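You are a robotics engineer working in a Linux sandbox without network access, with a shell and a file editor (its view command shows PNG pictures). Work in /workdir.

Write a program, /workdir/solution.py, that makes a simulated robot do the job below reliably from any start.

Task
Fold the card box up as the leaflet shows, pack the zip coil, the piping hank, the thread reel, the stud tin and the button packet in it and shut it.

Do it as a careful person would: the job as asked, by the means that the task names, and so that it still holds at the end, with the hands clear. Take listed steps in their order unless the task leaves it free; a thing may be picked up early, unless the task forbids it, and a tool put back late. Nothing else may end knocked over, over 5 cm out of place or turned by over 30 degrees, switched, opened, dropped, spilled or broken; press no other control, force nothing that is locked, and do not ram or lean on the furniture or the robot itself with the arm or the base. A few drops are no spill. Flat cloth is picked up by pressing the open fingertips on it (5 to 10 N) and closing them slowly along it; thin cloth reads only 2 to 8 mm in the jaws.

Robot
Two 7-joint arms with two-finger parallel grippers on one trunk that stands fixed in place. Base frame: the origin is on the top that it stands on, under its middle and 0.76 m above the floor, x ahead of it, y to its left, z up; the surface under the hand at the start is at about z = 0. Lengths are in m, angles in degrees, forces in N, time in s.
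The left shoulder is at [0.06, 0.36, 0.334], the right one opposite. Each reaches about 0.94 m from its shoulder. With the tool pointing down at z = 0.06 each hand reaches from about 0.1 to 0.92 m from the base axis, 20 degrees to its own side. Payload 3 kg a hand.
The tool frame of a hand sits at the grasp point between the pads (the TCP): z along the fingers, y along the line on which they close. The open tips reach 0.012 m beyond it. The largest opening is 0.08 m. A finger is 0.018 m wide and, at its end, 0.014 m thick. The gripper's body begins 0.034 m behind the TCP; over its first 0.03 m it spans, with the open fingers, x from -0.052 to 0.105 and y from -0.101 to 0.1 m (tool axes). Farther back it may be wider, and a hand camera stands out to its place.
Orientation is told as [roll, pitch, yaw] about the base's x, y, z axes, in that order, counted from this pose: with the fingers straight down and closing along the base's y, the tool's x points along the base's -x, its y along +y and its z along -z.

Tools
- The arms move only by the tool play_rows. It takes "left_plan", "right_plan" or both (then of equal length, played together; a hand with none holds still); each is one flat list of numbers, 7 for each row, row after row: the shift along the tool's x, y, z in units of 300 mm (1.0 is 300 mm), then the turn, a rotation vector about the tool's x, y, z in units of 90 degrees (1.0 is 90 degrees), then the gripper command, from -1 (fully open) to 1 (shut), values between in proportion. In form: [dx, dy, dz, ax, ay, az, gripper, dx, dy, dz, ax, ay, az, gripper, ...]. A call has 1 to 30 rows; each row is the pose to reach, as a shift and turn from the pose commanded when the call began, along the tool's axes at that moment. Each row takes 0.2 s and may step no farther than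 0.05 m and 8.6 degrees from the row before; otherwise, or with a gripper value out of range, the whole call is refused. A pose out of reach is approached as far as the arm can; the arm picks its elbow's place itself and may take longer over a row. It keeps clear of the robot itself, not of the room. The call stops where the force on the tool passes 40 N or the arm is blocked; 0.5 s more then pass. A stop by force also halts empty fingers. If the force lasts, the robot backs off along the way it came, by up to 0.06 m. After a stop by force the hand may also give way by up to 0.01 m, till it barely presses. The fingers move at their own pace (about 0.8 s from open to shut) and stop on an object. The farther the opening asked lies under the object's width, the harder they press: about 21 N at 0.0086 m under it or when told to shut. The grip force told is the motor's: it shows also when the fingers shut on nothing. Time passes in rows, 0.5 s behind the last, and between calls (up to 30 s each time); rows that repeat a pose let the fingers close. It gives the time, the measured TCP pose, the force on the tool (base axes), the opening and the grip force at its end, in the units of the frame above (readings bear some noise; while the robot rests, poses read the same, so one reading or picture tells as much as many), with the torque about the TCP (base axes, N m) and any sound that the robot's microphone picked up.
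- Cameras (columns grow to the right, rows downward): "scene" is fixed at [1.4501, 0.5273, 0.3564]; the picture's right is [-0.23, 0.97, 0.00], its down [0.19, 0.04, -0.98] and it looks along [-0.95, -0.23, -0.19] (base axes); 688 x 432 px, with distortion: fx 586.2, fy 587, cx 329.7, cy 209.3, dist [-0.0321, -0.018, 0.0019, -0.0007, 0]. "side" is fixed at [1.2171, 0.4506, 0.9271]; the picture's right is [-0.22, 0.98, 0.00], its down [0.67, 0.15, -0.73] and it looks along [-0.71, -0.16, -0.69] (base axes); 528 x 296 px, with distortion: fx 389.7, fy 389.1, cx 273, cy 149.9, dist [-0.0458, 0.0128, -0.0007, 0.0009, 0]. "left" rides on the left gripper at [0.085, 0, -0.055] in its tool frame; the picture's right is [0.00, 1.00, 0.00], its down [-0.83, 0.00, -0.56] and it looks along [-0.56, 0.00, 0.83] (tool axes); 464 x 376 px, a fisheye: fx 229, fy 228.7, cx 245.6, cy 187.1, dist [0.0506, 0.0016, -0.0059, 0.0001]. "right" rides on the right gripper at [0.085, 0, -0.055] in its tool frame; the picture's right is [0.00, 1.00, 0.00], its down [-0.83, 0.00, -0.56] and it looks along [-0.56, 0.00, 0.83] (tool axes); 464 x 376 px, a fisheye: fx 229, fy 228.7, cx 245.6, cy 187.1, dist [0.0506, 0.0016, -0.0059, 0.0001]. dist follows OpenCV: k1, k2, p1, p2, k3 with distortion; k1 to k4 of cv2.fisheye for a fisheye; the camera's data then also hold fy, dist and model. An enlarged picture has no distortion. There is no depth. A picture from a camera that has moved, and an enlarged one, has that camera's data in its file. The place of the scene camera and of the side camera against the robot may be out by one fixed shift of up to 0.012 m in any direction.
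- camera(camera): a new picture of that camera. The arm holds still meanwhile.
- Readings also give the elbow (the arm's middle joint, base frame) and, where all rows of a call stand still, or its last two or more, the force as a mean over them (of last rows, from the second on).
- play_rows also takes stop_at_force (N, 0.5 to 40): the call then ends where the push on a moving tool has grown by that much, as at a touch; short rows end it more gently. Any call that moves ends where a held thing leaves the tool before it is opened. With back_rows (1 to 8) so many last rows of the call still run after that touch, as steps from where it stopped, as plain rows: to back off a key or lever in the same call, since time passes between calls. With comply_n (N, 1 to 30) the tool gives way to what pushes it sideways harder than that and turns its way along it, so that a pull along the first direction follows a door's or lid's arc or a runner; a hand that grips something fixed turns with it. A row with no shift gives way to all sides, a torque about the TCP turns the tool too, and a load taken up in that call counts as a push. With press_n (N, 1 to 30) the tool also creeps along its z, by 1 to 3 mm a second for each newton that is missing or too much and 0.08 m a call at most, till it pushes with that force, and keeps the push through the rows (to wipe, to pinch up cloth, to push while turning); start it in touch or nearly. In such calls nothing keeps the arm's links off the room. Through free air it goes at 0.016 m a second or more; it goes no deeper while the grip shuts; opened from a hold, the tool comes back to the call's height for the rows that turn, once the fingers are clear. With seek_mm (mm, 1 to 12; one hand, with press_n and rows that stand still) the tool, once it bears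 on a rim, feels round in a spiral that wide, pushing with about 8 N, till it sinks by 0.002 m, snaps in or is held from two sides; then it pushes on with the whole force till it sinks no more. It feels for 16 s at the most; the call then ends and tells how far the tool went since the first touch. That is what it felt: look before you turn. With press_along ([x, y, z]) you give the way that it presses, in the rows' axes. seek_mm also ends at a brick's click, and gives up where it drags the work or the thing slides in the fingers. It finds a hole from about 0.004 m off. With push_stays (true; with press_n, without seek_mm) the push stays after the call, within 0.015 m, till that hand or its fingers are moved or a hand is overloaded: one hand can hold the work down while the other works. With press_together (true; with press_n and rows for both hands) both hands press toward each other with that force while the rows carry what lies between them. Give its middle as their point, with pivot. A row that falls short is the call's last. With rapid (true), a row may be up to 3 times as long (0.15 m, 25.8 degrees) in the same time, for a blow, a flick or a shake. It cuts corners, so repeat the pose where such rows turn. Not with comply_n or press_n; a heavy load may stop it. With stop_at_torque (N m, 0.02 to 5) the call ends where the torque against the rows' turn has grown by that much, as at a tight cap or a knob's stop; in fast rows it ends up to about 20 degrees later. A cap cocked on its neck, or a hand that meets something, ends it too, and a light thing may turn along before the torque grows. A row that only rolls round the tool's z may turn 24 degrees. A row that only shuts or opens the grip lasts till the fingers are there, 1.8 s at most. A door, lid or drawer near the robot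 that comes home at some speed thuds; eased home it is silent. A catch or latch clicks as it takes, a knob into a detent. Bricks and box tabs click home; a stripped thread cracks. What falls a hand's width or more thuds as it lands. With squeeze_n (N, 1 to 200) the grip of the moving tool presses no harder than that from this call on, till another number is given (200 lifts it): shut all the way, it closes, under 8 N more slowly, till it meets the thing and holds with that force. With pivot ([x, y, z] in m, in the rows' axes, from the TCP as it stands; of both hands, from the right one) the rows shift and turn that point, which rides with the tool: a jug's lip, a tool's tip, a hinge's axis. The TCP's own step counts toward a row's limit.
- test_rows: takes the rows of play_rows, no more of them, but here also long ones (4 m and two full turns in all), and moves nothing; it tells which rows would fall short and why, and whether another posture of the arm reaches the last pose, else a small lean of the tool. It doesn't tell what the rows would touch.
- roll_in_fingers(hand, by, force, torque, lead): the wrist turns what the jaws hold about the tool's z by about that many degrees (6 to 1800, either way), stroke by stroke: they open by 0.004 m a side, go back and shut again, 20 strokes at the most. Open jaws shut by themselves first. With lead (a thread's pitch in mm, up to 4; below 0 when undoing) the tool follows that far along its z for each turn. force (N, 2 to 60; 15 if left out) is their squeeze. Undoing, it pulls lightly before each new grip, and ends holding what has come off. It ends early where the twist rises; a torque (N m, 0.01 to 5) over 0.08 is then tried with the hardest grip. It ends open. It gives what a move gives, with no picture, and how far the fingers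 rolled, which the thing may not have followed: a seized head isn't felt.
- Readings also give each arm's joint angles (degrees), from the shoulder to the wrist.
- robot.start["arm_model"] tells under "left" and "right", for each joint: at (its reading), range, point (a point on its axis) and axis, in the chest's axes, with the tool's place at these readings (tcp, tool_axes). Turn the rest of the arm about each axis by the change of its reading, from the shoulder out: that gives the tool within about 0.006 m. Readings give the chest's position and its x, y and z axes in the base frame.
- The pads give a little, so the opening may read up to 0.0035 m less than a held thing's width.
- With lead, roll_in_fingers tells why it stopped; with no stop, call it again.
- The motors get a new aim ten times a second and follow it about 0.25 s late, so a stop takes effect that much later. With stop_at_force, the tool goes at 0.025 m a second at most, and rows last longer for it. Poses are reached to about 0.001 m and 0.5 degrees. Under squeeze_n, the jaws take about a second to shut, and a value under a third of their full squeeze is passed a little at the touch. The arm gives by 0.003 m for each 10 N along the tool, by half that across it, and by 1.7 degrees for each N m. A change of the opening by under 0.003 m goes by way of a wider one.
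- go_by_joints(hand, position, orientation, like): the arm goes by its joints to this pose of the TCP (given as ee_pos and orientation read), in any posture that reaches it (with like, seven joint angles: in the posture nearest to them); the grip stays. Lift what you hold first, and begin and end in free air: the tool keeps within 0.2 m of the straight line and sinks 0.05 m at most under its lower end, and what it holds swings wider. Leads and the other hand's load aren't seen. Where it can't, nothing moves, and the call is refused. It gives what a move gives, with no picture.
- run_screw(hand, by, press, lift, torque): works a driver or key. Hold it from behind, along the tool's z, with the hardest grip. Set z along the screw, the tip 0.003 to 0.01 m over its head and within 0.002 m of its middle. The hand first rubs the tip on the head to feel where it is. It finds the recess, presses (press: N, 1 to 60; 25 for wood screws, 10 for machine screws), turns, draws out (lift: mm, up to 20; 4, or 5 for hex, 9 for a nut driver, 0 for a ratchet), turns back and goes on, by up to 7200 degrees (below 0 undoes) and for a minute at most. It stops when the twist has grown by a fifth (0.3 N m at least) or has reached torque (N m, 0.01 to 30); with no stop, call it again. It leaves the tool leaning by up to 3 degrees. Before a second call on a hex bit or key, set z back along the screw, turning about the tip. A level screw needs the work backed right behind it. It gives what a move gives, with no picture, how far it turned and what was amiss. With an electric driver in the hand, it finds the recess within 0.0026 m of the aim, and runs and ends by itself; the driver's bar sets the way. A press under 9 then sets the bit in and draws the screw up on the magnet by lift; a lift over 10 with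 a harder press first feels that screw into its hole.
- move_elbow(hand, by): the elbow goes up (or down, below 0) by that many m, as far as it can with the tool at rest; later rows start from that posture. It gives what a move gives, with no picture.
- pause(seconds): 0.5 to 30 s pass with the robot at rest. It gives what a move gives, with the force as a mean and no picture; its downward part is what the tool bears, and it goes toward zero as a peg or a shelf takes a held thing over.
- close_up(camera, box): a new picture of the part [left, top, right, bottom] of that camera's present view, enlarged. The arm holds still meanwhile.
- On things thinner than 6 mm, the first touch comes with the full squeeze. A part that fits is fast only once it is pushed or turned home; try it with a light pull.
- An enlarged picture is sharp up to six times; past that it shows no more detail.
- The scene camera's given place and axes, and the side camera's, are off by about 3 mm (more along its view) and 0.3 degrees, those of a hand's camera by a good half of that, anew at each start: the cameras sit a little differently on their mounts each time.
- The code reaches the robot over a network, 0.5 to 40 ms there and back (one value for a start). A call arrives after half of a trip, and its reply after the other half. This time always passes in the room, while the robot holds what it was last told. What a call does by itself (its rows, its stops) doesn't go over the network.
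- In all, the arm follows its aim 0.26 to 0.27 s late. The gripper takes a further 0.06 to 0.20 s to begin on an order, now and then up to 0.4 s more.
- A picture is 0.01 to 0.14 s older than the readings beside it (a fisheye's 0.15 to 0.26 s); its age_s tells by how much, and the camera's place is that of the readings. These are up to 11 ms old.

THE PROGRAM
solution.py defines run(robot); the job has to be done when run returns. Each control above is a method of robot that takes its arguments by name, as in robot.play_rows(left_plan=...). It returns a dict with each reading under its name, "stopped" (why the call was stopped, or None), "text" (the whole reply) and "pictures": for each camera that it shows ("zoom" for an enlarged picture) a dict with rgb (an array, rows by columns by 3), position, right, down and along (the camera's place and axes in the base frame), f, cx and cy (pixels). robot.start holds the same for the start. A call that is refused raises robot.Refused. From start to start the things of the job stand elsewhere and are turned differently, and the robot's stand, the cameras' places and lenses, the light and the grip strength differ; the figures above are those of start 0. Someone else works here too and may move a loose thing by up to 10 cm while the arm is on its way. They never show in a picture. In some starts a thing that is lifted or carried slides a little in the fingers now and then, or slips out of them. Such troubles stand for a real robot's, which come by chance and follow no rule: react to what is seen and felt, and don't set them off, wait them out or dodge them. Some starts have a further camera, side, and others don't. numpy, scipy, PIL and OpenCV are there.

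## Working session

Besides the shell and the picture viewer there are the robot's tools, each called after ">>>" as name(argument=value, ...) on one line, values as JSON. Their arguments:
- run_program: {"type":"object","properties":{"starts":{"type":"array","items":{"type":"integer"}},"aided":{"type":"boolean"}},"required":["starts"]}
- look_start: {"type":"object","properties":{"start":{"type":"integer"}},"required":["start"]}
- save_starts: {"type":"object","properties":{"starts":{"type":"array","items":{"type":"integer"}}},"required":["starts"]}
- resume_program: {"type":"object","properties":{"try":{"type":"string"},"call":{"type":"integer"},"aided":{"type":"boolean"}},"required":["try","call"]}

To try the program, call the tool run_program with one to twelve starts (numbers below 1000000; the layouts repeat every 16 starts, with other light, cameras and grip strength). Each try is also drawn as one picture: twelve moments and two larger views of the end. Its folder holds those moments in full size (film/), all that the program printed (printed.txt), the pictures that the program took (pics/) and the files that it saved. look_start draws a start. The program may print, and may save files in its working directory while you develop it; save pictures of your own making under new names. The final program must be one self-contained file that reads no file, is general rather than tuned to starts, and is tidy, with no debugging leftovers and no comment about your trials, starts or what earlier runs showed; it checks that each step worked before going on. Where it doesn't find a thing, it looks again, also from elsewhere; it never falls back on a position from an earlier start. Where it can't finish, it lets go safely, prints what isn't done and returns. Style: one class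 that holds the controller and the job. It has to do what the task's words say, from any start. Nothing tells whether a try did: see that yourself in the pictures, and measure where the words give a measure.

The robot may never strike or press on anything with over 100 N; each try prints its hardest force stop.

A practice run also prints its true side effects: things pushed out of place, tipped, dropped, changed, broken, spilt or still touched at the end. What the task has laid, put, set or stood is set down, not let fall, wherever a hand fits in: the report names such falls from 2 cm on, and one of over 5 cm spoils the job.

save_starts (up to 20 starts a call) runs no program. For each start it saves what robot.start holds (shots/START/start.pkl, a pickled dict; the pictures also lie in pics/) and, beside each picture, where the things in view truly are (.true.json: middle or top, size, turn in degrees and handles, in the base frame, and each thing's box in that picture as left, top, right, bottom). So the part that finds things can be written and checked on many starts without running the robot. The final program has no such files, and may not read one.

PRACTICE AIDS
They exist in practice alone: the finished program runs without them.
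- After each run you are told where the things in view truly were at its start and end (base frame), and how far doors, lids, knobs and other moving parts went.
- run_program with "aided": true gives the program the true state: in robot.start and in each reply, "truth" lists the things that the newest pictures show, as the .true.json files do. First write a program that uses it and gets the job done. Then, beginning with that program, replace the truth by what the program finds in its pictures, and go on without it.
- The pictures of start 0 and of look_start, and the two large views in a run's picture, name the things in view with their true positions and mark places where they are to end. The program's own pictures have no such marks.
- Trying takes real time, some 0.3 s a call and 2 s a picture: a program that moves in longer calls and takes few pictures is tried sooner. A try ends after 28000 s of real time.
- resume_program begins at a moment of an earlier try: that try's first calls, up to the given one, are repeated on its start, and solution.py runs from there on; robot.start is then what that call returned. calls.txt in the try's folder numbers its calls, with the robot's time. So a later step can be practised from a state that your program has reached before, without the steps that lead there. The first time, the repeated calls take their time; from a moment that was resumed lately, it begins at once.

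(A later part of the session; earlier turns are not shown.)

```bash
cd /workdir && cat kin.py lib.py plan.py
```

```text
import numpy as np
from scipy.spatial.transform import Rotation as Rot
DA=[0,0,0,.0825,-.0825,0,.088]; DD=[.333,0,.316,0,.384,0,0]; AL=np.radians([0,-90,90,90,-90,90,90])
SG={'left':-1,'right':1}
BASE={'left':np.array([.06,.36,.001]),'right':np.array([.06,-.36,.001])}
def lims(h):
    lo=np.radians([-164,-99,-164,-174,-164,1,-209 if h=='right' else -119]); hi=np.radians([164,99,164,-6,164,213,119 if h=='right' else 209]); return lo,hi
def a2q(h,a): s=SG[h]; return np.radians([s*a[0],a[1],s*a[2],-a[3],s*a[4],180-a[5],s*a[6]])
def q2a(h,q): s=SG[h]; d=np.degrees(q); return [s*d[0],d[1],s*d[2],-d[3],s*d[4],180-d[5],s*d[6]]
def frames(h,q):
    q=np.asarray(q); T=np.broadcast_to(np.eye(4),q.shape[:-1]+(4,4)).copy(); T[...,:3,3]=BASE[h]; out=[]
    for i in range(7):
        c,s,ca,sa=np.cos(q[...,i]),np.sin(q[...,i]),np.cos(AL[i]),np.sin(AL[i])
        M=np.zeros(q.shape[:-1]+(4,4)); M[...,3,3]=1
        M[...,0,0]=c;M[...,0,1]=-s;M[...,0,3]=DA[i]
        M[...,1,0]=s*ca;M[...,1,1]=c*ca;M[...,1,2]=-sa;M[...,1,3]=-sa*DD[i]
        M[...,2,0]=s*sa;M[...,2,1]=c*sa;M[...,2,2]=ca;M[...,2,3]=ca*DD[i]
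        T=T@M; out.append(T)
    out.append(T@np.array([[-1,0,0,0],[0,-1,0,0],[0,0,1,.207],[0,0,0,1.]]))
    return np.stack(out,-3)
def jac(h,q):
    T=frames(h,q); z=T[:7,:3,2]; return T[7],np.vstack([np.cross(z,T[7,:3,3]-T[:7,:3,3]).T,z.T])
def ik_all(h,p,R,step=3.0):
    lo,hi=lims(h); q7=np.arange(lo[6],hi[6],np.radians(step)); x7,y7,z7=-R[:,0],-R[:,1],R[:,2]
    c7,s7=np.cos(q7)[:,None],np.sin(q7)[:,None]; x6=c7*x7-s7*y7; z6=s7*x7+c7*y7; y6=-z7
    V=BASE[h]+[0,0,.333]-(p-.207*z7-.088*x6); L=np.linalg.norm(V,axis=1); a,b=np.hypot(.316,.0825),np.hypot(.384,.0825)
    out=[]
    with np.errstate(invalid='ignore'):
        q4=np.arccos((a*a+b*b-L*L)/(2*a*b))+np.arctan2(.316,.0825)+np.arctan2(.384,.0825)-2*np.pi
        th=np.arctan2(.0825,.384)+np.arccos((L*L+b*b-a*a)/(2*L*b))
        vx,vy=(V*x6).sum(1),V@y6; d=np.arccos(-L*np.cos(th)/np.hypot(vx,vy))
        for e in (1,-1):
            q6=(np.arctan2(vx,vy)+e*d+0.5)%(2*np.pi)-0.5; c6,s6=np.cos(q6)[:,None],np.sin(q6)[:,None]
            z5=s6*x6+c6*y6; x5=c6*x6-s6*y6; x4=V-(V*z5).sum(1)[:,None]*z5; x4/=np.linalg.norm(x4,axis=1)[:,None]; z4=np.cross(x4,z5)
            q5=np.arctan2(-(x5*z4).sum(1),(x5*x4).sum(1)); c4,s4=np.cos(q4)[:,None],np.sin(q4)[:,None]
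            x3=c4*x4-s4*z5; z3=s4*x4+c4*z5
            for f in (1,-1):
                q2=f*np.arccos(z3[:,2]); q1=np.arctan2(f*z3[:,1],f*z3[:,0])
                z2=np.stack([-np.sin(q1),np.cos(q1),0*q1],1); x2=np.cross(z2,z3)
                q3=np.arctan2((x3*z2).sum(1),(x3*x2).sum(1))
                out.append(np.stack([q1,q2,q3,q4,q5,q6,q7],1))
    Q=np.vstack(out); return Q[((Q>lo)&(Q<hi)).all(1)]
def cross(a,b): return np.stack([a[...,1]*b[...,2]-a[...,2]*b[...,1],a[...,2]*b[...,0]-a[...,0]*b[...,2],a[...,0]*b[...,1]-a[...,1]*b[...,0]],-1)
def dot(a,b): return np.einsum('...i,...i',a,b)
def ik_many(h,P,R,step):
    lo,hi=lims(h); g=np.arange(lo[6]+.1,hi[6],np.radians(step)); I=np.repeat(np.arange(len(P)),len(g)); q7=np.tile(g,len(P)); R=R[I]
    x7,y7,z7=-R[:,:,0],-R[:,:,1],R[:,:,2]; c7,s7=np.cos(q7)[:,None],np.sin(q7)[:,None]; x6=c7*x7-s7*y7; z6=s7*x7+c7*y7; y6=-z7
    V=BASE[h]+[0,0,.333]-(P[I]-.207*z7-.088*x6); L=np.sqrt(dot(V,V)); a,b=np.hypot(.316,.0825),np.hypot(.384,.0825); out=[]
    with np.errstate(invalid='ignore'):
        q4=np.arccos((a*a+b*b-L*L)/(2*a*b))+np.arctan2(.316,.0825)+np.arctan2(.384,.0825)-2*np.pi
        th=np.arctan2(.0825,.384)+np.arccos((L*L+b*b-a*a)/(2*L*b)); vx,vy=dot(V,x6),dot(V,y6); d=np.arccos(-L*np.cos(th)/np.hypot(vx,vy))
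        for e in (1,-1):
            q6=(np.arctan2(vx,vy)+e*d+0.5)%(2*np.pi)-0.5; c6,s6=np.cos(q6)[:,None],np.sin(q6)[:,None]
            z5=s6*x6+c6*y6; x5=c6*x6-s6*y6; x4=V-dot(V,z5)[:,None]*z5; x4/=np.sqrt(dot(x4,x4))[:,None]; z4=cross(x4,z5)
            q5=np.arctan2(-dot(x5,z4),dot(x5,x4)); c4,s4=np.cos(q4)[:,None],np.sin(q4)[:,None]; x3=c4*x4-s4*z5; z3=s4*x4+c4*z5
            for f in (1,-1):
                q2=f*np.arccos(z3[:,2]); q1=np.arctan2(f*z3[:,1],f*z3[:,0]); z2=np.stack([-np.sin(q1),np.cos(q1),0*q1],1)
                out.append(np.stack([q1,q2,np.arctan2(dot(x3,z2),dot(x3,cross(z2,z3))),q4,q5,q6,q7],1))
    Q=np.vstack(out); ok=((Q>lo)&(Q<hi)).all(1)&(np.abs(Q[:,[0,2,4]])<[2.0,1.35,2.2]).all(1); return Q[ok],np.tile(I,4)[ok]
SPH=[(0,0,-.08,0,.055),(0,0,-.03,0,.06),(0,0,0,-.12,.06),(0,0,0,-.17,.06),
 (1,0,0,.03,.055),(1,0,0,.08,.055),(1,0,-.06,.03,.055),(1,0,-.12,0,.055),(1,0,-.17,0,.055),
 (2,0,0,-.06,.05),(2,0,0,-.1,.06),(2,.08,.06,0,.052),(2,.08,.02,0,.052),
 (3,0,0,.02,.052),(3,0,0,.06,.052),(3,-.08,.095,0,.055),(3,-.08,.06,0,.052),
 (4,0,.03,0,.05),(4,0,.082,0,.05),(4,0,0,-.22,.052),(4,0,.052,-.18,.04),(4,0,.08,-.14,.032),(4,0,.087,-.10,.032),(4,0,.093,-.055,.034),
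 (5,0,0,.009,.05),(5,.088,.035,0,.045),(5,.088,0,0,.045),(5,.088,-.03,0,.045),(6,0,0,.08,.045)]
SPH+=[(7,0,y,z,.028) for y in (-.078,-.04,0,.04,.078) for z in (-.055,-.08)]+[(7,.085,0,-.06,.024),(7,.055,0,-.085,.022),(7,-.034,0,-.055,.021)]
SPH=np.array(SPH); LK=SPH[:,0].astype(int); SR=SPH[:,4]; SP=np.c_[SPH[:,1:4],np.ones(len(SPH))]
SPS={'right':SP,'left':SP*np.where(((LK%2==0)|(LK==7))[:,None],[1,-1,1,1],[1,1,-1,1])}
SPM={h:np.einsum('nk,nj->kjn',np.eye(8)[LK],SPS[h]).reshape(32,-1).astype(np.float32) for h in SG}
SR=SR.astype(np.float32)
def spheres(h,q):
    T=np.swapaxes(frames(h,q)[...,:3,:],-2,-3).astype(np.float32); return np.swapaxes((T.reshape(-1,32)@SPM[h]).reshape(*T.shape[:-2],-1),-1,-2)
def follow(h,q,p,R,W=None,n=30):
    lo,hi=lims(h); q=q.copy()
    for i in range(n):
        T,J=jac(h,q); e=np.r_[p-T[:3,3],Rot.from_matrix(R@T[:3,:3].T).as_rotvec()]
        if np.abs(e).max()<1e-4: break
        w=np.ones(7) if W is None else W
        q=np.clip(q+w*(J.T@np.linalg.solve((J*w)@J.T+1e-5*np.eye(6),e)),lo,hi)
    return q,np.abs(e).max()
if __name__=='__main__':
    import pickle,time
    s=pickle.load(open('shots/0/start.pkl','rb'))
    for h in SG:
        q=a2q(h,s[h+'_joint angles']); T=frames(h,q)[7]; print(T.round(3))
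        t=time.time(); Q=ik_all(h,T[:3,3],T[:3,:3]); print(time.time()-t,len(Q),np.abs(frames(h,Q)[:,7]-T).max(),np.abs(Q-q).sum(1).min())
import numpy as np, time, json
from scipy.spatial.transform import Rotation as Rot
R0=np.diag([-1.,1.,-1.])
def ori2R(o): return Rot.from_euler('xyz',o,degrees=True).as_matrix()@R0
def R2ori(R): return Rot.from_matrix(R@R0).as_euler('xyz',degrees=True)
def rot(axis,deg):
    x,y,z=axis; n=(x*x+y*y+z*z)**.5; K=np.array([[0,-z,y],[z,0,-x],[-y,x,0]])/n; a=np.radians(deg); return np.eye(3)+np.sin(a)*K+(1-np.cos(a))*K@K
LOG=[]
def dump(): json.dump(LOG,open('log.json','w'))
class B:
    def __init__(s,robot):
        s.r=robot; s.last=dict(robot.start); s.cmd={}; s.g={}; s.T={}
        for h in ('left','right'):
            s.sync(h); s.g[h]=1-2*min(0.08,s.last[h+'_grip_width'])/0.08
        s.note(robot.start)
    def note(s,r):
        s.last.update(r)
        LOG.append({k:v for k,v in r.items() if k.startswith(('left_','right_')) or k=='time'})
        tr=r.get('truth')
        if tr:
            for t in (tr['things'] if isinstance(tr,dict) and 'things' in tr else tr): s.T[t['name']]=t
        return r
    def pose(s,h): return np.array(s.last[h+'_ee_pos']),ori2R(s.last[h+'_orientation'])
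    def sync(s,h): s.cmd[h]=s.pose(h)
    def play(s,paths,**kw):
        n=max(len(p) for p in paths.values())
        for i in range(0,n,30):
            a={}; end={}
            for h,p in paths.items():
                p=list(p)+[p[-1]]*(n-len(p)); p=p[i:i+30]; p0,R=s.cmd[h]; rows=[]
                for q,Q,g in p:
                    rows+=list(R.T@(q-p0)/0.3)+list(Rot.from_matrix(R.T@Q).as_rotvec()/(np.pi/2))+[g]
                a[h+'_plan']=[float(x) for x in rows]; end[h]=p[-1]
            r=s.note(s.r.play_rows(**a,**kw))
            for h in paths:
                s.g[h]=end[h][2]
                if r['stopped'] or 'out of reach' in r['text'] or 'press_n' in kw or 'comply_n' in kw: s.sync(h)
                else: s.cmd[h]=(np.array(end[h][0]),end[h][1])
            for l in r['text'].split('\n'):
                if 'out of reach' in l or 'heard' in l or 'sound' in l: print('!!',l[:200])
            if r['stopped']: print('STOP',r['stopped'][:90]); break
        return r
    def path(s,h,wps,step=0.04,turn=8.0):
        p,R=s.cmd[h]; g=s.g[h]; out=[]
        for w in wps:
            q=p if w[0] is None else np.array(w[0],float); Q=R if len(w)<2 or w[1] is None else w[1]
            if len(w)>2 and w[2] is not None: g=w[2]
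            st=w[3] if len(w)>3 else step
            rv=Rot.from_matrix(R.T@Q).as_rotvec()
            n=max(1,int(np.ceil(max(np.linalg.norm(q-p)/st,np.degrees(np.linalg.norm(rv))/turn))))
            for k in range(1,n+1): out.append((p+(q-p)*k/n,R@Rot.from_rotvec(rv*k/n).as_matrix(),g))
            p,R=q,Q
        return out
    def go(s,h,*wps,step=0.04,**kw): return s.play({h:s.path(h,wps,step)},**kw)
    def show(s,h,tag='',q=False):
        L=s.last; print(tag,h[0],'p',L[h+'_ee_pos'],'o',L[h+'_orientation'],'F',L[h+'_force'],'w',L[h+'_grip_width'],L[h+'_grasp_force'],*(('q',L[h+'_joint angles']) if q else ()))
    def ang(s,tag=''):
        b=s.T['card box']; print(tag,'box',b['centre'],b['yaw'],b['tilt'],{n[9:]:t['now'] for n,t in s.T.items() if n.startswith('card box') and 'now' in t and abs(t['now'])>0.5})
    def frame(s):
        b=s.T['card box']; return np.array([b['centre'][0],b['centre'][1],0.]),rot([0,0,1],b['yaw']-90)
    def test(s,h,*wps):
        p0,R=s.cmd[h]; rows=[]
        for q,Q in wps:
            rows+=list(R.T@(np.array(q)-p0)/0.3)+list(Rot.from_matrix(R.T@Q).as_rotvec()/(np.pi/2))+[s.g[h]]
        return s.r.test_rows(**{h+'_plan':[float(x) for x in rows]})
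def gw(w): return 1-2*w/0.08
def short(r): return ' | '.join(l for l in r['text'].split('\n') if not l.startswith(('left_','right_','chest','time')))
def yawR(d): return rot([0,0,1],d)@R0
def press(b,h,N,k=2500.):
    for i in range(4):
        f=b.last[h+'_force'][2]
        if abs(f-N)<2: break
        b.go(h,(b.cmd[h][0]-[0,0,np.clip((N-f)/k,-0.006,0.006)],),step=0.002)
def moment(b,h,pt,ax):
    L=b.last; return float((np.array(L[h+'_torque'])+np.cross(np.array(L[h+'_ee_pos'])-pt,L[h+'_force']))@ax)

Z=np.array([0,0,1.])
def handR(y,flip=False):
    y=np.array(y,float)*(-1 if flip else 1); return np.stack([np.cross(y,-Z),y,-Z],1)
def liftA(b,h,O,out,L,th0,th1,R0_,S=13,N=21,w0=0.079,gap=0.003,rho0=-1.0,rows=14,force=False):
    ax=np.cross(out,Z); t=np.radians(th0); s0=L*np.cos(t)+0.0015*np.sin(t)+gap-w0-0.014
    def pose(s,rho,w,dz=0):
        r=np.radians(rho); e=out*np.cos(r)+Z*np.sin(r); n=Z*np.cos(r)-out*np.sin(r)
        return O+out*s+Z*(0.003+dz)+(w/2+0.014)*e+0.0123*n,rot(ax,rho)@R0_
    def rep(tag):
        p,R=b.pose(h); Lr=b.last; print(' ',tag,'s %.1f z %.1f rho %.1f'%((p-O)@out*1e3,p[2]*1e3,np.degrees(np.arcsin(R[:,2]@out))),'Fs %.1f Fz %.1f T %.2f'%(np.array(Lr[h+'_force'])@out,Lr[h+'_force'][2],np.array(Lr[h+'_torque'])@ax),'w',Lr[h+'_grip_width'],Lr[h+'_grasp_force'])
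    p,R=pose(s0,rho0,w0)
    b.go(h,(p+Z*0.06,R,gw(w0)),(p+Z*0.012,None,None,0.012),(p-Z*0.001,None,None,0.004))
    press(b,h,N); rep('pressed')
    b.play({h:[(b.cmd[h][0],R,gw(0.05))]*4},squeeze_n=S); rep('closed')
    w1=b.last[h+'_grip_width']; pc=b.cmd[h][0]
    s1=L*np.cos(t)+0.0015*np.sin(t)-w1-0.014; E=lambda t:np.array([L*np.cos(t)+0.0015*np.sin(t)-s1,0.0015+L*np.sin(t)-0.003])
    e0=E(t); de=e0@[-np.sin(np.radians(-1.8)),np.cos(np.radians(-1.8))]; off=pc-pose(s1,rho0,w1)[0]
    path=[]
    for th in np.linspace(th0,th1,rows+1)[1:]:
        e=E(np.radians(th)); n=np.linalg.norm(e); rho=np.degrees(np.arctan2(e[1],e[0])-np.arcsin(de/n)); w=np.sqrt(n*n-de*de)-0.014
        q,Q=pose(s1,min(rho,34),w); path.append((q+off-Z*0.0015,rot(ax,1.5)@Q,gw(0.04)))
    for i in range(0,rows,7):
        b.play({h:path[i:i+7]},**(dict(press_n=N,press_along=list(b.cmd[h][1].T@-Z)) if force else {})); rep('rolled'); b.ang()
    return -0.01 if not force else 0
def unliftA(b,h,dz):
    b.go(h,(b.pose(h)[0]+Z*0.003,),step=0.004); b.go(h,(None,None,gw(0.079)),squeeze_n=200); b.go(h,(b.cmd[h][0]+Z*0.05,)); b.ang('released')
from kin import *
from lib import *
# name: parent, hinge point (u,v), outward direction, outline (mm)
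def rect(u0,u1,v0,v1): return [(u0,v0),(u1,v0),(u1,v1),(u0,v1)]
PAN={'floor':(None,(0,0),(1,0),rect(-86.5,86.5,-101.5,101.5)),
 'front wall':('floor',(86.5,0),(1,0),rect(86.5,139.5,-103,103)),'wall top':('front wall',(139.5,0),(1,0),rect(139.5,146.5,-99,99)),
 'inner wall':('wall top',(146.5,0),(1,0),rect(146.5,197.5,-98,98)),'back wall':('floor',(-86.5,0),(-1,0),rect(-139.5,-86.5,-103,103)),
 'lid':('back wall',(-139.5,0),(-1,0),rect(-304,-139.5,-96,96)),'tuck':('lid',(-304,0),(-1,0),[(-304,-93),(-304,93),(-353,82),(-353,-82)])}
for sg,n in ((1,'right'),(-1,'left')):
    PAN[n+' side']=('floor',(0,101.5*sg),(0,sg),rect(-83.5,83.5,101.5*sg,154.5*sg))
    PAN[n+' lid wing']=('lid',(-222,96*sg),(0,sg),[(-146,96*sg),(-299,96*sg),(-281,143.5*sg),(-195,143.5*sg)])
    for e,m in ((1,'front'),(-1,'back')):
        PAN[f'{n} {m} ear']=(n+' side',(83.5*e,128.7*sg),(e,0),[(83.5*e,104.5*sg),(143*e,104.5*sg),(143*e,143*sg),(124*e,153*sg),(83.5*e,153*sg)])
def panels(c,F,A):
    T={}
    for n,(par,hp,o,_) in PAN.items():
        if par is None: T[n]=(F,c); continue
        Q=rot([o[1],-o[0],0],A.get(n,0)); H=np.array([*hp,1.5])/1e3; R,t=T[par]; T[n]=(R@Q,t+R@(H-Q@H))
    return T
PBOX={n:(np.r_[np.min(p[3],0),0]/1e3,np.r_[np.max(p[3],0),3]/1e3) for n,p in PAN.items()}
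def boxdist(P,R,t,lo,hi):
    x,y,z=np.abs(R.T@(P-t).reshape(-1,3).T-((lo+hi)/2)[:,None])-((hi-lo)/2)[:,None]
    return (np.sqrt(np.maximum(x,0)**2+np.maximum(y,0)**2+np.maximum(z,0)**2)+np.minimum(np.maximum(np.maximum(x,y),z),0)).reshape(P.shape[:-1])
def hand_points():
    P=[]
    for y in np.linspace(-.1,.1,26):
        for x,z in ((-.019,-.0345),(-.01,-.0345),(0,-.0345),(.01,-.0345),(.019,-.0345),(-.023,-.046),(.023,-.046),(-.026,-.06),(.026,-.06),(-.027,-.08),(.027,-.08),(-.028,-.105),(.028,-.105)): P.append((x,y,z))
    for y in (-.101,.101):
        for z in (-.046,-.06,-.08,-.1): P.append((0,y,z))
    for y in (-.016,0,.016):
        for x,z in ((-.052,-.045),(-.04,-.045),(-.052,-.06),(-.052,-.081),(.075,-.063),(.096,-.049),(.11,-.069),(.06,-.077),(.04,-.087)): P.append((x,y,z))
    return np.array(P)
HP=hand_points()
def finger_points(w): return np.array([(x,s*(w/2+y),z) for s in (1,-1) for x in (-.01,.01) for y,z in ((0,.012),(.0145,.012),(0,-.005),(.0145,-.005),(.019,-.014),(.025,-.024),(.025,-.034))])
TIPS=np.array([(0,s*.047,z,1) for s in (1,0,-1) for z in (0.,-.02)])
ARM=LK>=2; WR=LK>=4; SH=LK<=1
class Plan:
    def __init__(s): s.leaf=None; s.tray=None; s.box=None; s.rng=np.random.default_rng(0)
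    def set_leaf(s,centre,yaw):
        a=np.radians(yaw); e=np.array([np.cos(a),np.sin(a),0]); n=np.array([np.sin(a),-np.cos(a),0]); up=Z*np.cos(.52)-n*np.sin(.52)
< truncated lines 229-245 >
...len(X))<len(HP); d=p[...,2]+X[body,2].min()-.004
        for n,(Q,t,lo,hi) in [('tray',s.tray)]+[(n,(*x,*PBOX[n])) for n,x in T.items() if x[0][2,2]<.999 or x[1][2]>.002]:
            k=(X[:,2]+p[...,2].min()<t[2]+np.maximum(Q[2]*lo,Q[2]*hi).sum()+.012)&(body|(n not in skip))
            if k.any(): d=np.minimum(d,boxdist(p[...,None,:]+X[k],Q,t,lo,hi).min(-1))
        return d
    def follow(s,h,Q,p,R):
        lo,hi=lims(h)
        for i in range(4):
            T=frames(h,Q); z=T[:,:7,:3,2]; E=T[:,7]; J=np.concatenate([cross(z,E[:,None,:3,3]-T[:,:7,:3,3]),z],2)
            D=R@E[:,:3,:3].transpose(0,2,1); e=np.c_[p-E[:,:3,3],.5*np.stack([D[:,2,1]-D[:,1,2],D[:,0,2]-D[:,2,0],D[:,1,0]-D[:,0,1]],1)]
            Q=Q+(J@np.linalg.solve(J.transpose(0,2,1)@J+1e-4*np.eye(6),e[...,None]))[...,0]
        return Q,np.abs(e).max(1)
    def postures(s,h,options,other=None,keep=60):
        """options: (poses, merit); returns [(score, option index, joint path, spheres)]"""
        lo,hi=lims(h); Q=[]; I=[]
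        for i,(poses,*_) in enumerate(options):
            q=ik_all(h,*poses[0][:2],step=5.); q=q[(np.abs(q[:,2])<2.2)&(np.abs(q[:,4])<2.4)&(np.abs(q[:,0])<2.2)]; Q.append(q); I+=[i]*len(q)
        if not I: return []
        Q=np.vstack(Q); I=np.array(I); P=np.array([[w[0] for w in o[0]] for o in options]); R=np.array([[w[1] for w in o[0]] for o in options])
        sc=np.full(len(Q),.035); path=np.zeros((len(Q),0,7))
        for k in range(P.shape[1]):
            if k: Q,e=s.follow(h,Q,P[I,k],R[I,k]); sc=np.where(e>.003,-1,sc)
            S=spheres(h,Q); sc=np.minimum(sc,s.fixed(h,S)); m=np.minimum(Q-lo,hi-Q); m[:,3]=np.minimum(m[:,3]*2,-.6-Q[:,3])
            sc=np.minimum(sc,(m.min(1)-.06)*.15)
            if other is not None: sc=np.minimum(sc,s.gap(S,SR,other[0],other[1]))
            path=np.concatenate([path,Q[:,None]],1); ok=sc>-.012; Q,I,sc,path=Q[ok],I[ok],sc[ok],path[ok]
            if not len(Q): return []
        merit=np.array([o[1] for o in options])[I]-.002*np.abs(path[:,0,2])-.002*np.abs(path[:,0,4])-.0015*np.abs(path[:,0]-s.q[h]).sum(1)
        out=[]
        for j in np.argsort(-(sc+merit)):
            if all(np.abs(path[j,0]-o[3][0]).max()>.3 for o in out): out.append((sc[j],merit[j],I[j],path[j]))
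            if len(out)>=keep: break
        return out
    def trunk(s,h): return BASE[h]+np.array([[0,0,.17],[0,0,.25],[0,0,.333]]),np.full(3,.06)
    def pair(s,optL,optR):
        A=s.postures('left',optL,s.trunk('right'),40); Bb=s.postures('right',optR,s.trunk('left'),40)
        if not A or not Bb: return None
        SA=spheres('left',np.array([a[3] for a in A])); SB=spheres('right',np.array([a[3] for a in Bb])); best=None
        for i in np.argsort([-a[0]-a[1] for a in A]):
            a=A[i]
            if best is not None and a[0]+a[1]+max(x[1] for x in Bb)<best[0]: break
            g=s.gap(SA[i][None,:,None],SR,SB[:,None],SR).min((1,2)); cl=np.minimum(np.minimum(g,a[0]),[x[0] for x in Bb])
            v=cl+a[1]+np.array([x[1] for x in Bb])+np.minimum(cl,0)*5; j=v.argmax()
            if best is None or v[j]>best[0]: best=(v[j],cl[j],a,Bb[j])
        return best
    def scan(s,h,options,step=8.):
        """every posture that carries hand h through an option's poses: clearance, merit, option, joint path"""
        if not options: return None
        lo,hi=lims(h); P=np.array([[w[0] for w in o[0]] for o in options]); R=np.array([[w[1] for w in o[0]] for o in options]); Q,I=ik_many(h,P[:,0],R[:,0],step)
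        if not len(Q): return None
        sc=np.full(len(Q),.018); path=np.zeros((len(Q),0,7)); other=s.trunk('left' if h=='right' else 'right')
        for k in range(P.shape[1]):
            if k: Q,e=s.follow(h,Q,P[I,k],R[I,k]); sc=np.where(e>.003,-1,sc)
            m=np.minimum(Q-lo,hi-Q); m[:,3]=np.minimum(m[:,3]*2,-.6-Q[:,3]); S=spheres(h,Q).astype(np.float32)
            sc=np.minimum(np.minimum(sc,(m.min(1)-.06)*.15),np.minimum(s.fixed(h,S),s.gap(S,SR,*other)))
            path=np.concatenate([path,Q[:,None]],1); ok=sc>-.006; Q,I,sc,path=Q[ok],I[ok],sc[ok],path[ok]
            if not len(Q): return None
        return sc,np.array([o[1] for o in options])[I]-.004*path[:,0,2]**2-.002*np.abs(path[:,0,4])-.001*np.abs(path[:,0]-s.q[h]).sum(1),I,path
    def pair2(s,h,wo,ho,keep=14):
        o='left' if h=='right' else 'right'; A=s.scan(h,wo); Bb=A and s.scan(o,ho,14.)
        if not Bb: return None
        top=[]
        for j in np.argsort(-A[0]-A[1]):
            if all(np.abs(A[3][j,0]-A[3][k,0]).max()>.45 for k in top): top.append(j)
            if len(top)==keep: break
        SB=spheres(o,Bb[3][:,-1])[:,ARM].astype(np.float32); best=None
        for j in top:
            k=np.arange(len(SB)); cl=np.minimum(Bb[0],A[0][j])
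            for S in spheres(h,A[3][j])[::-1].astype(np.float32):
                k=k[cl[k]+A[1][j]+Bb[1][k]+np.minimum(cl[k],0)*5>(best[0] if best else -.1)]
                if len(k): cl[k]=np.minimum(cl[k],s.gap(SB[k],SR[ARM],S,SR))
            if not len(k): continue
            v=cl[k]+A[1][j]+Bb[1][k]+np.minimum(cl[k],0)*5; i=k[v.argmax()]
            if best is None or v.max()>best[0]: best=(v.max(),cl[i],wo[A[2][j]],A[3][j,0],ho[Bb[2][i]],Bb[3][i,0])
        return best
    def free(s,h,Q,qo):
        T=frames(h,Q); S=np.einsum('...nij,nj->...ni',T[...,LK,:3,:],SPS[h]); o='left' if h=='right' else 'right'
        d=np.minimum(s.fixed(h,S),s.gap(S,SR,spheres(o,qo),SR))
        P=np.concatenate([S[:,WR],np.einsum('kij,nj->kni',T[:,7,:3],TIPS)],1); r=np.r_[SR[WR],np.full(len(TIPS),.018)]
        d=np.minimum(d,(P[...,2]-r).min(-1)-.03); d=np.minimum(d,(boxdist(P,*s.leaf)-r).min(-1)-.01)
        for n,(R,t) in s.box.items():
            if R[2,2]<.999: d=np.minimum(d,(boxdist(P,R,t,*PBOX[n])-r).min(-1)-.008)
        return d
    def route(s,h,q0,q1,qo,tries=400):
        ends=s.free(h,np.array([q0,q1]),qo); lo,hi=lims(h)
        def ok(a,b):
            n=int(np.abs(b-a).max()/.06)+2; Q=a+(b-a)*np.linspace(0,1,n)[:,None]
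            need=np.minimum(.012,np.minimum(ends[0]-.002+.03*np.abs(Q-q0).max(1),ends[1]-.002+.03*np.abs(Q-q1).max(1)))
            return (s.free(h,Q,qo)>need).all()
        if ends[1]<-.008: return None
        if ok(q0,q1): return [q1]
        trees=[[(q0,None)],[(q1,None)]]
        for it in range(tries):
            A,Bt=trees[it%2],trees[1-it%2]
            x=np.clip(q0+(q1-q0)*s.rng.uniform(-.1,1.1)+s.rng.normal(0,.25+it*.002,7),lo+.1,hi-.1)
            i=np.argmin([np.linalg.norm(x-n[0]) for n in A]); d=x-A[i][0]; x=A[i][0]+d*min(1,.6/np.abs(d).max())
            if not ok(A[i][0],x): continue
            A.append((x,i)); j=np.argmin([np.linalg.norm(x-n[0]) for n in Bt])
            if ok(x,Bt[j][0]):
                def back(t,k): return [t[k][0]]+(back(t,t[k][1]) if t[k][1] is not None else [])
                path=back(A,len(A)-1)[::-1]+back(Bt,j); path=path[::-1] if it%2 else path; out=[path[0]]; k=0
                while k<len(path)-1:
                    k=next(m for m in range(len(path)-1,k,-1) if m==k+1 or ok(path[k],path[m])); out.append(path[k])
                return out[1:]
        return None
def tilts(yaws,tl=(0,20,35),dirs=range(0,360,45)):
    for y in yaws:
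        for t in tl:
            for d in (dirs if t else [0]): yield rot([-np.sin(np.radians(d)),np.cos(np.radians(d)),0],t)@yawR(y),t
class W(B,Plan):
    def __init__(s,robot):
        B.__init__(s,robot); Plan.__init__(s); s.A={n:0. for n in PAN}; s.edge=.43; s.set_tray((.68,.25),0); s.update()
    @property
    def q(s): return {h:a2q(h,s.last[h+'_joint angles']) for h in SG}
    def update(s):
        s.set_leaf(s.T['leaflet']['centre'],s.T['leaflet']['yaw']) if 'leaflet' in s.T else None
        s.set_tray(s.T['notions tray']['centre'],s.T['notions tray']['yaw']) if 'notions tray' in s.T else None
        for n,t in s.T.items():
            if n.startswith('card box ') and 'now' in t: s.A[n[9:].replace('tuck flap','tuck')]=t['now']
        s.c,s.F=s.frame(); s.box=panels(s.c,s.F,s.A)
    def P(s,u,v,z): return s.c+s.F@np.array([u,v,z])
    def travel(s,h,q1,r=None):
        o='left' if h=='right' else 'right'
        r=r or s.route(h,s.q[h],q1,s.q[o])
        if r is None: return False
        for q in r:
            a=s.q[h]; n=1
            if np.abs(q-a).max()<.01: continue
            while True:
                Tp=frames(h,a+(q-a)*np.linspace(0,1,8*n+1)[:,None])[:,7,:3,3]; k=np.linspace(0,1,9)[:,None]
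                if all(np.linalg.norm(Tp[8*i:8*i+9]-(Tp[8*i]*(1-k)+Tp[8*i+8]*k),axis=1).max()<.12 and Tp[8*i:8*i+9,2].min()>min(Tp[8*i,2],Tp[8*i+8,2])-.03 for i in range(n)): break
                n+=1
            for i in range(1,n+1):
                x=a+(q-a)*i/n; T=frames(h,x)[7]
                rep=s.note(s.r.go_by_joints(hand=h,position=list(T[:3,3]),orientation=list(R2ori(T[:3,:3])),like=q2a(h,x))); s.cmd[h]=(T[:3,3],T[:3,:3])
                if rep['stopped']: print('TRAVEL STOP',rep['stopped'][:150]); s.sync(h)
                if np.abs(s.q[h]-x).max()>.15: print('posture off',np.degrees(s.q[h]-x).round())
        return True
    def parks(s,h):
        Qs={'left':[(-20,-35,0,-100,0,75,-20),(30,-35,0,-125,0,95,30),(90,-30,0,-130,0,100,60),(-20,-30,0,-135,0,105,-20)],'right':[(20,-20,0,-125,0,105,0),(40,-10,0,-110,0,100,0)]}[h]
        return [([(T[:3,3],T[:3,:3])],0.) for T in frames(h,np.radians(Qs))[:,7]]+[([s.cmd[h]],.005)]
    def stage(s,opts):
        """opts: {hand: options}; brings both arms to the first pose of the best pair"""
        t=time.time(); best=s.pair(*[opts[h] if h in opts else s.parks(h) for h in ('left','right')])
        if best is None: raise RuntimeError('no posture')
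        goal={'left':best[2][3][0],'right':best[3][3][0]}
        print('stage clear %.3f'%best[1],{h:R2ori(frames(h,q)[7,:3,:3]).round().tolist() for h,q in goal.items()},'%.1fs'%(time.time()-t))
        for h,o in (('left','right'),('right','left')):
            if s.route(h,s.q[h],goal[h],s.q[o]) is not None and s.route(o,s.q[o],goal[o],goal[h]) is not None:
                s.travel(h,goal[h]); s.travel(o,goal[o]); break
        else:
            assert s.travel('right',np.radians((20,-20,0,-125,0,105,0))) and s.travel('left',goal['left']) and s.travel('right',goal['right'])
        return {'left':best[2][2],'right':best[3][2]}
    def solo(s,h,options):
        o='left' if h=='right' else 'right'; r=s.postures(h,options,(spheres(o,s.q[o]),SR),6)
        for a in r:
            if s.travel(h,a[3][0]): print('solo clear %.3f'%a[0],R2ori(s.cmd[h][1]).round()); return a[2]
        raise RuntimeError('no posture')
def pad_points(w=0.):
    P=[(x,s*(w/2+y),z) for s in (1,-1) for x in np.linspace(-.009,.009,7) for y in np.linspace(0,.0145,6) for z in np.linspace(-.0055,.0123,9) if abs(x)>.0089 or y<1e-6 or y>.0144 or z>.012]
    P+=[(x,s*(w/2+.0145+(-.0055-z)*.55),z) for s in (1,-1) for x in np.linspace(-.0095,.0095,5) for z in np.linspace(-.025,-.007,9)]
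    P+=[(x,s*(w/2+y+(-.0055-z)*.55),z) for s in (1,-1) for x in (-.0095,.0095) for y in (.009,) for z in np.linspace(-.025,-.007,9)]
    return np.array(P)
PAD=pad_points()
def hinge(b,name,A=None):
    """point on the crease, its axis, the flat panel's direction and normal, the panel's length"""
    par,hp,o,poly=PAN[name]; R,t=panels(b.c,b.F,{**b.A,**(A or {})})[par]; o=np.array([*o,0.])
    return t+R@(np.array([*hp,1.5])/1e3),R@np.cross(o,Z),R@o,R@Z,((np.array(poly)-hp)@o[:2]).max()/1e3
def touch(H,d,n,L,R,r,zmin=.002,back=0.):
    """TCP position at which the shut fingers touch the panel from behind, their end r from the crease"""
    X=PAD@R.T; tip=R[:,2]*.0123
    for r in np.arange(r,L+.03,.001):
        a=r-tip@d; m=(X@d+a<=L)
        if not m.any(): return None
        p=H+d*a+n*(-.0015-back-(X[m]@n).max())
        if p[2]+X[:,2].min()>=zmin: return p
def sweep_poses(b,name,R,along,angles,r,zmin=.002,back=0.):
    H,ax,d0,n0,L=hinge(b,name); out=[]
    for t in np.radians(angles):
        out.append(touch(H+ax*along,d0*np.cos(t)+n0*np.sin(t),n0*np.cos(t)-d0*np.sin(t),L,R,r,zmin,back))
    return out
def sweep_options(b,name,alongs,t0,t1,r,orients,zmin=.002):
    opts=[]; keys=np.linspace(t0,t1,5); Ts=[panels(b.c,b.F,{**b.A,name:t}) for t in keys]
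    for R,tl in orients:
        for al in alongs:
            P=sweep_poses(b,name,R,al,keys,r,zmin); s0=sweep_poses(b,name,R,al,[t0],r,zmin,.008)[0]
            if s0 is None or any(p is None for p in P): continue
            room=min(b.hand_room(p,R,0,T) for p,T in zip([s0]+P[1:],Ts))
            if room>.003: opts.append(([(s0*[1,1,0]+Z*max(.115,s0[2]+.06),R),(s0,R)]+[(p,R) for p in P[1:]],min(room,.01)-tl*.0003,al))
    return opts
def hold_options(b,places,orients,w=.06,Ts=None):
    opts=[]
    for R,tl in orients:
        z=.003-(pad_points(w)@R.T)[:,2].min()
        for u,v,m in places:
            p=b.P(u,v,z); room=min(b.hand_room(p,R,w,{k:x for k,x in T.items()}) for T in (Ts or [b.box]))
            if room>.004: opts.append(([(p*[1,1,0]+Z*.115,R),(p,R)],m+min(room,.01)-tl*.0003))
    return opts
def hold(b,h,opt,w=.06,N=18):
    p,R=opt[0][1]; b.go(h,(None,R,gw(w)),(p+Z*.015,R),(p-Z*.001,None,None,.005),squeeze_n=200); press(b,h,N)
def unhold(b,h):
    p=b.pose(h)[0]; b.go(h,(p+Z*.004,None,None,.004),(p*[1,1,0]+Z*.115,))
def yaws(b,step=30,tl=(0,),about=None):
    y0=np.degrees(np.arctan2(b.F[1,0],b.F[0,0])); return list(tilts(y0+np.arange(0,360,step),tl))
def sweep(b,h,name,opt,t0,t1,r,tb,zmin=.002,step=7):
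    R=opt[0][0][1]; al=opt[2]
    b.go(h,(None,None,1),(opt[0][1][0]+Z*.02,R),(opt[0][1][0],None,None,.01))
    ang=np.linspace(t0,t1,int((t1-t0)/step)+2)
    for part in np.array_split(ang,3):
        b.play({h:[(p,R,1) for p in sweep_poses(b,name,R,al,part,r,zmin)]}); print('  at %.0f'%part[-1],'F',(b.F.T@b.last[h+'_force']).round(1),end=''); b.ang()
    P=sweep_poses(b,name,R,al,np.linspace(t1,tb,int((t1-tb)/12)+2),r,zmin)
    b.go(h,*[(p,R) for p in P],(P[-1]*[1,1,0]+Z*.115,)); b.ang('rest')

def look(b,*cams):
    for cam in cams or ('scene',): b.note(b.r.camera(camera=cam))
    b.update()
def leans(b,yaws=range(0,360,30),pitches=(0,),rolls=(0,)):
    return [(b.F@yawR(y)@rot([0,1,0],p)@rot([1,0,0],r),np.hypot(p,r)) for y in yaws for p in pitches for r in rolls]
def push_to(b,h,d,N,k=3500.,most=.004,tol=1.5,n=7):
    for i in range(n):
        f=-np.array(b.last[h+'_force'])@d
        if abs(f-N)<tol: break
        b.go(h,(b.cmd[h][0]+d*np.clip((N-f)/k,-most,most),),step=0.002)
    return f
def hold_opts(b,places,orients,Ts):
    opts=[]; P=np.array([b.P(u,v,.003) for u,v,m in places])
    for R,tl in orients:
        X=PAD@R.T; low=X[X[:,2]<X[:,2].min()+.001].mean(0); low[2]=X[:,2].min()
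        room=np.min([b.hand_room(P-low,R,0,T) for T in Ts],0)
        opts+=[([(p*[1,1,0]+Z*.115,R),(p,R)],pl[2]+min(r,.01)-tl*.0002) for p,r,pl in zip(P-low,room,places) if r>.004]
    return opts
def hold2(b,h,opt,N=22):
    p,R=opt[0][1]; b.go(h,(None,R,1),(p+Z*.015,R),(p-Z*.001,None,None,.005),squeeze_n=200); push_to(b,h,-Z,N,2500,.005,2)
```

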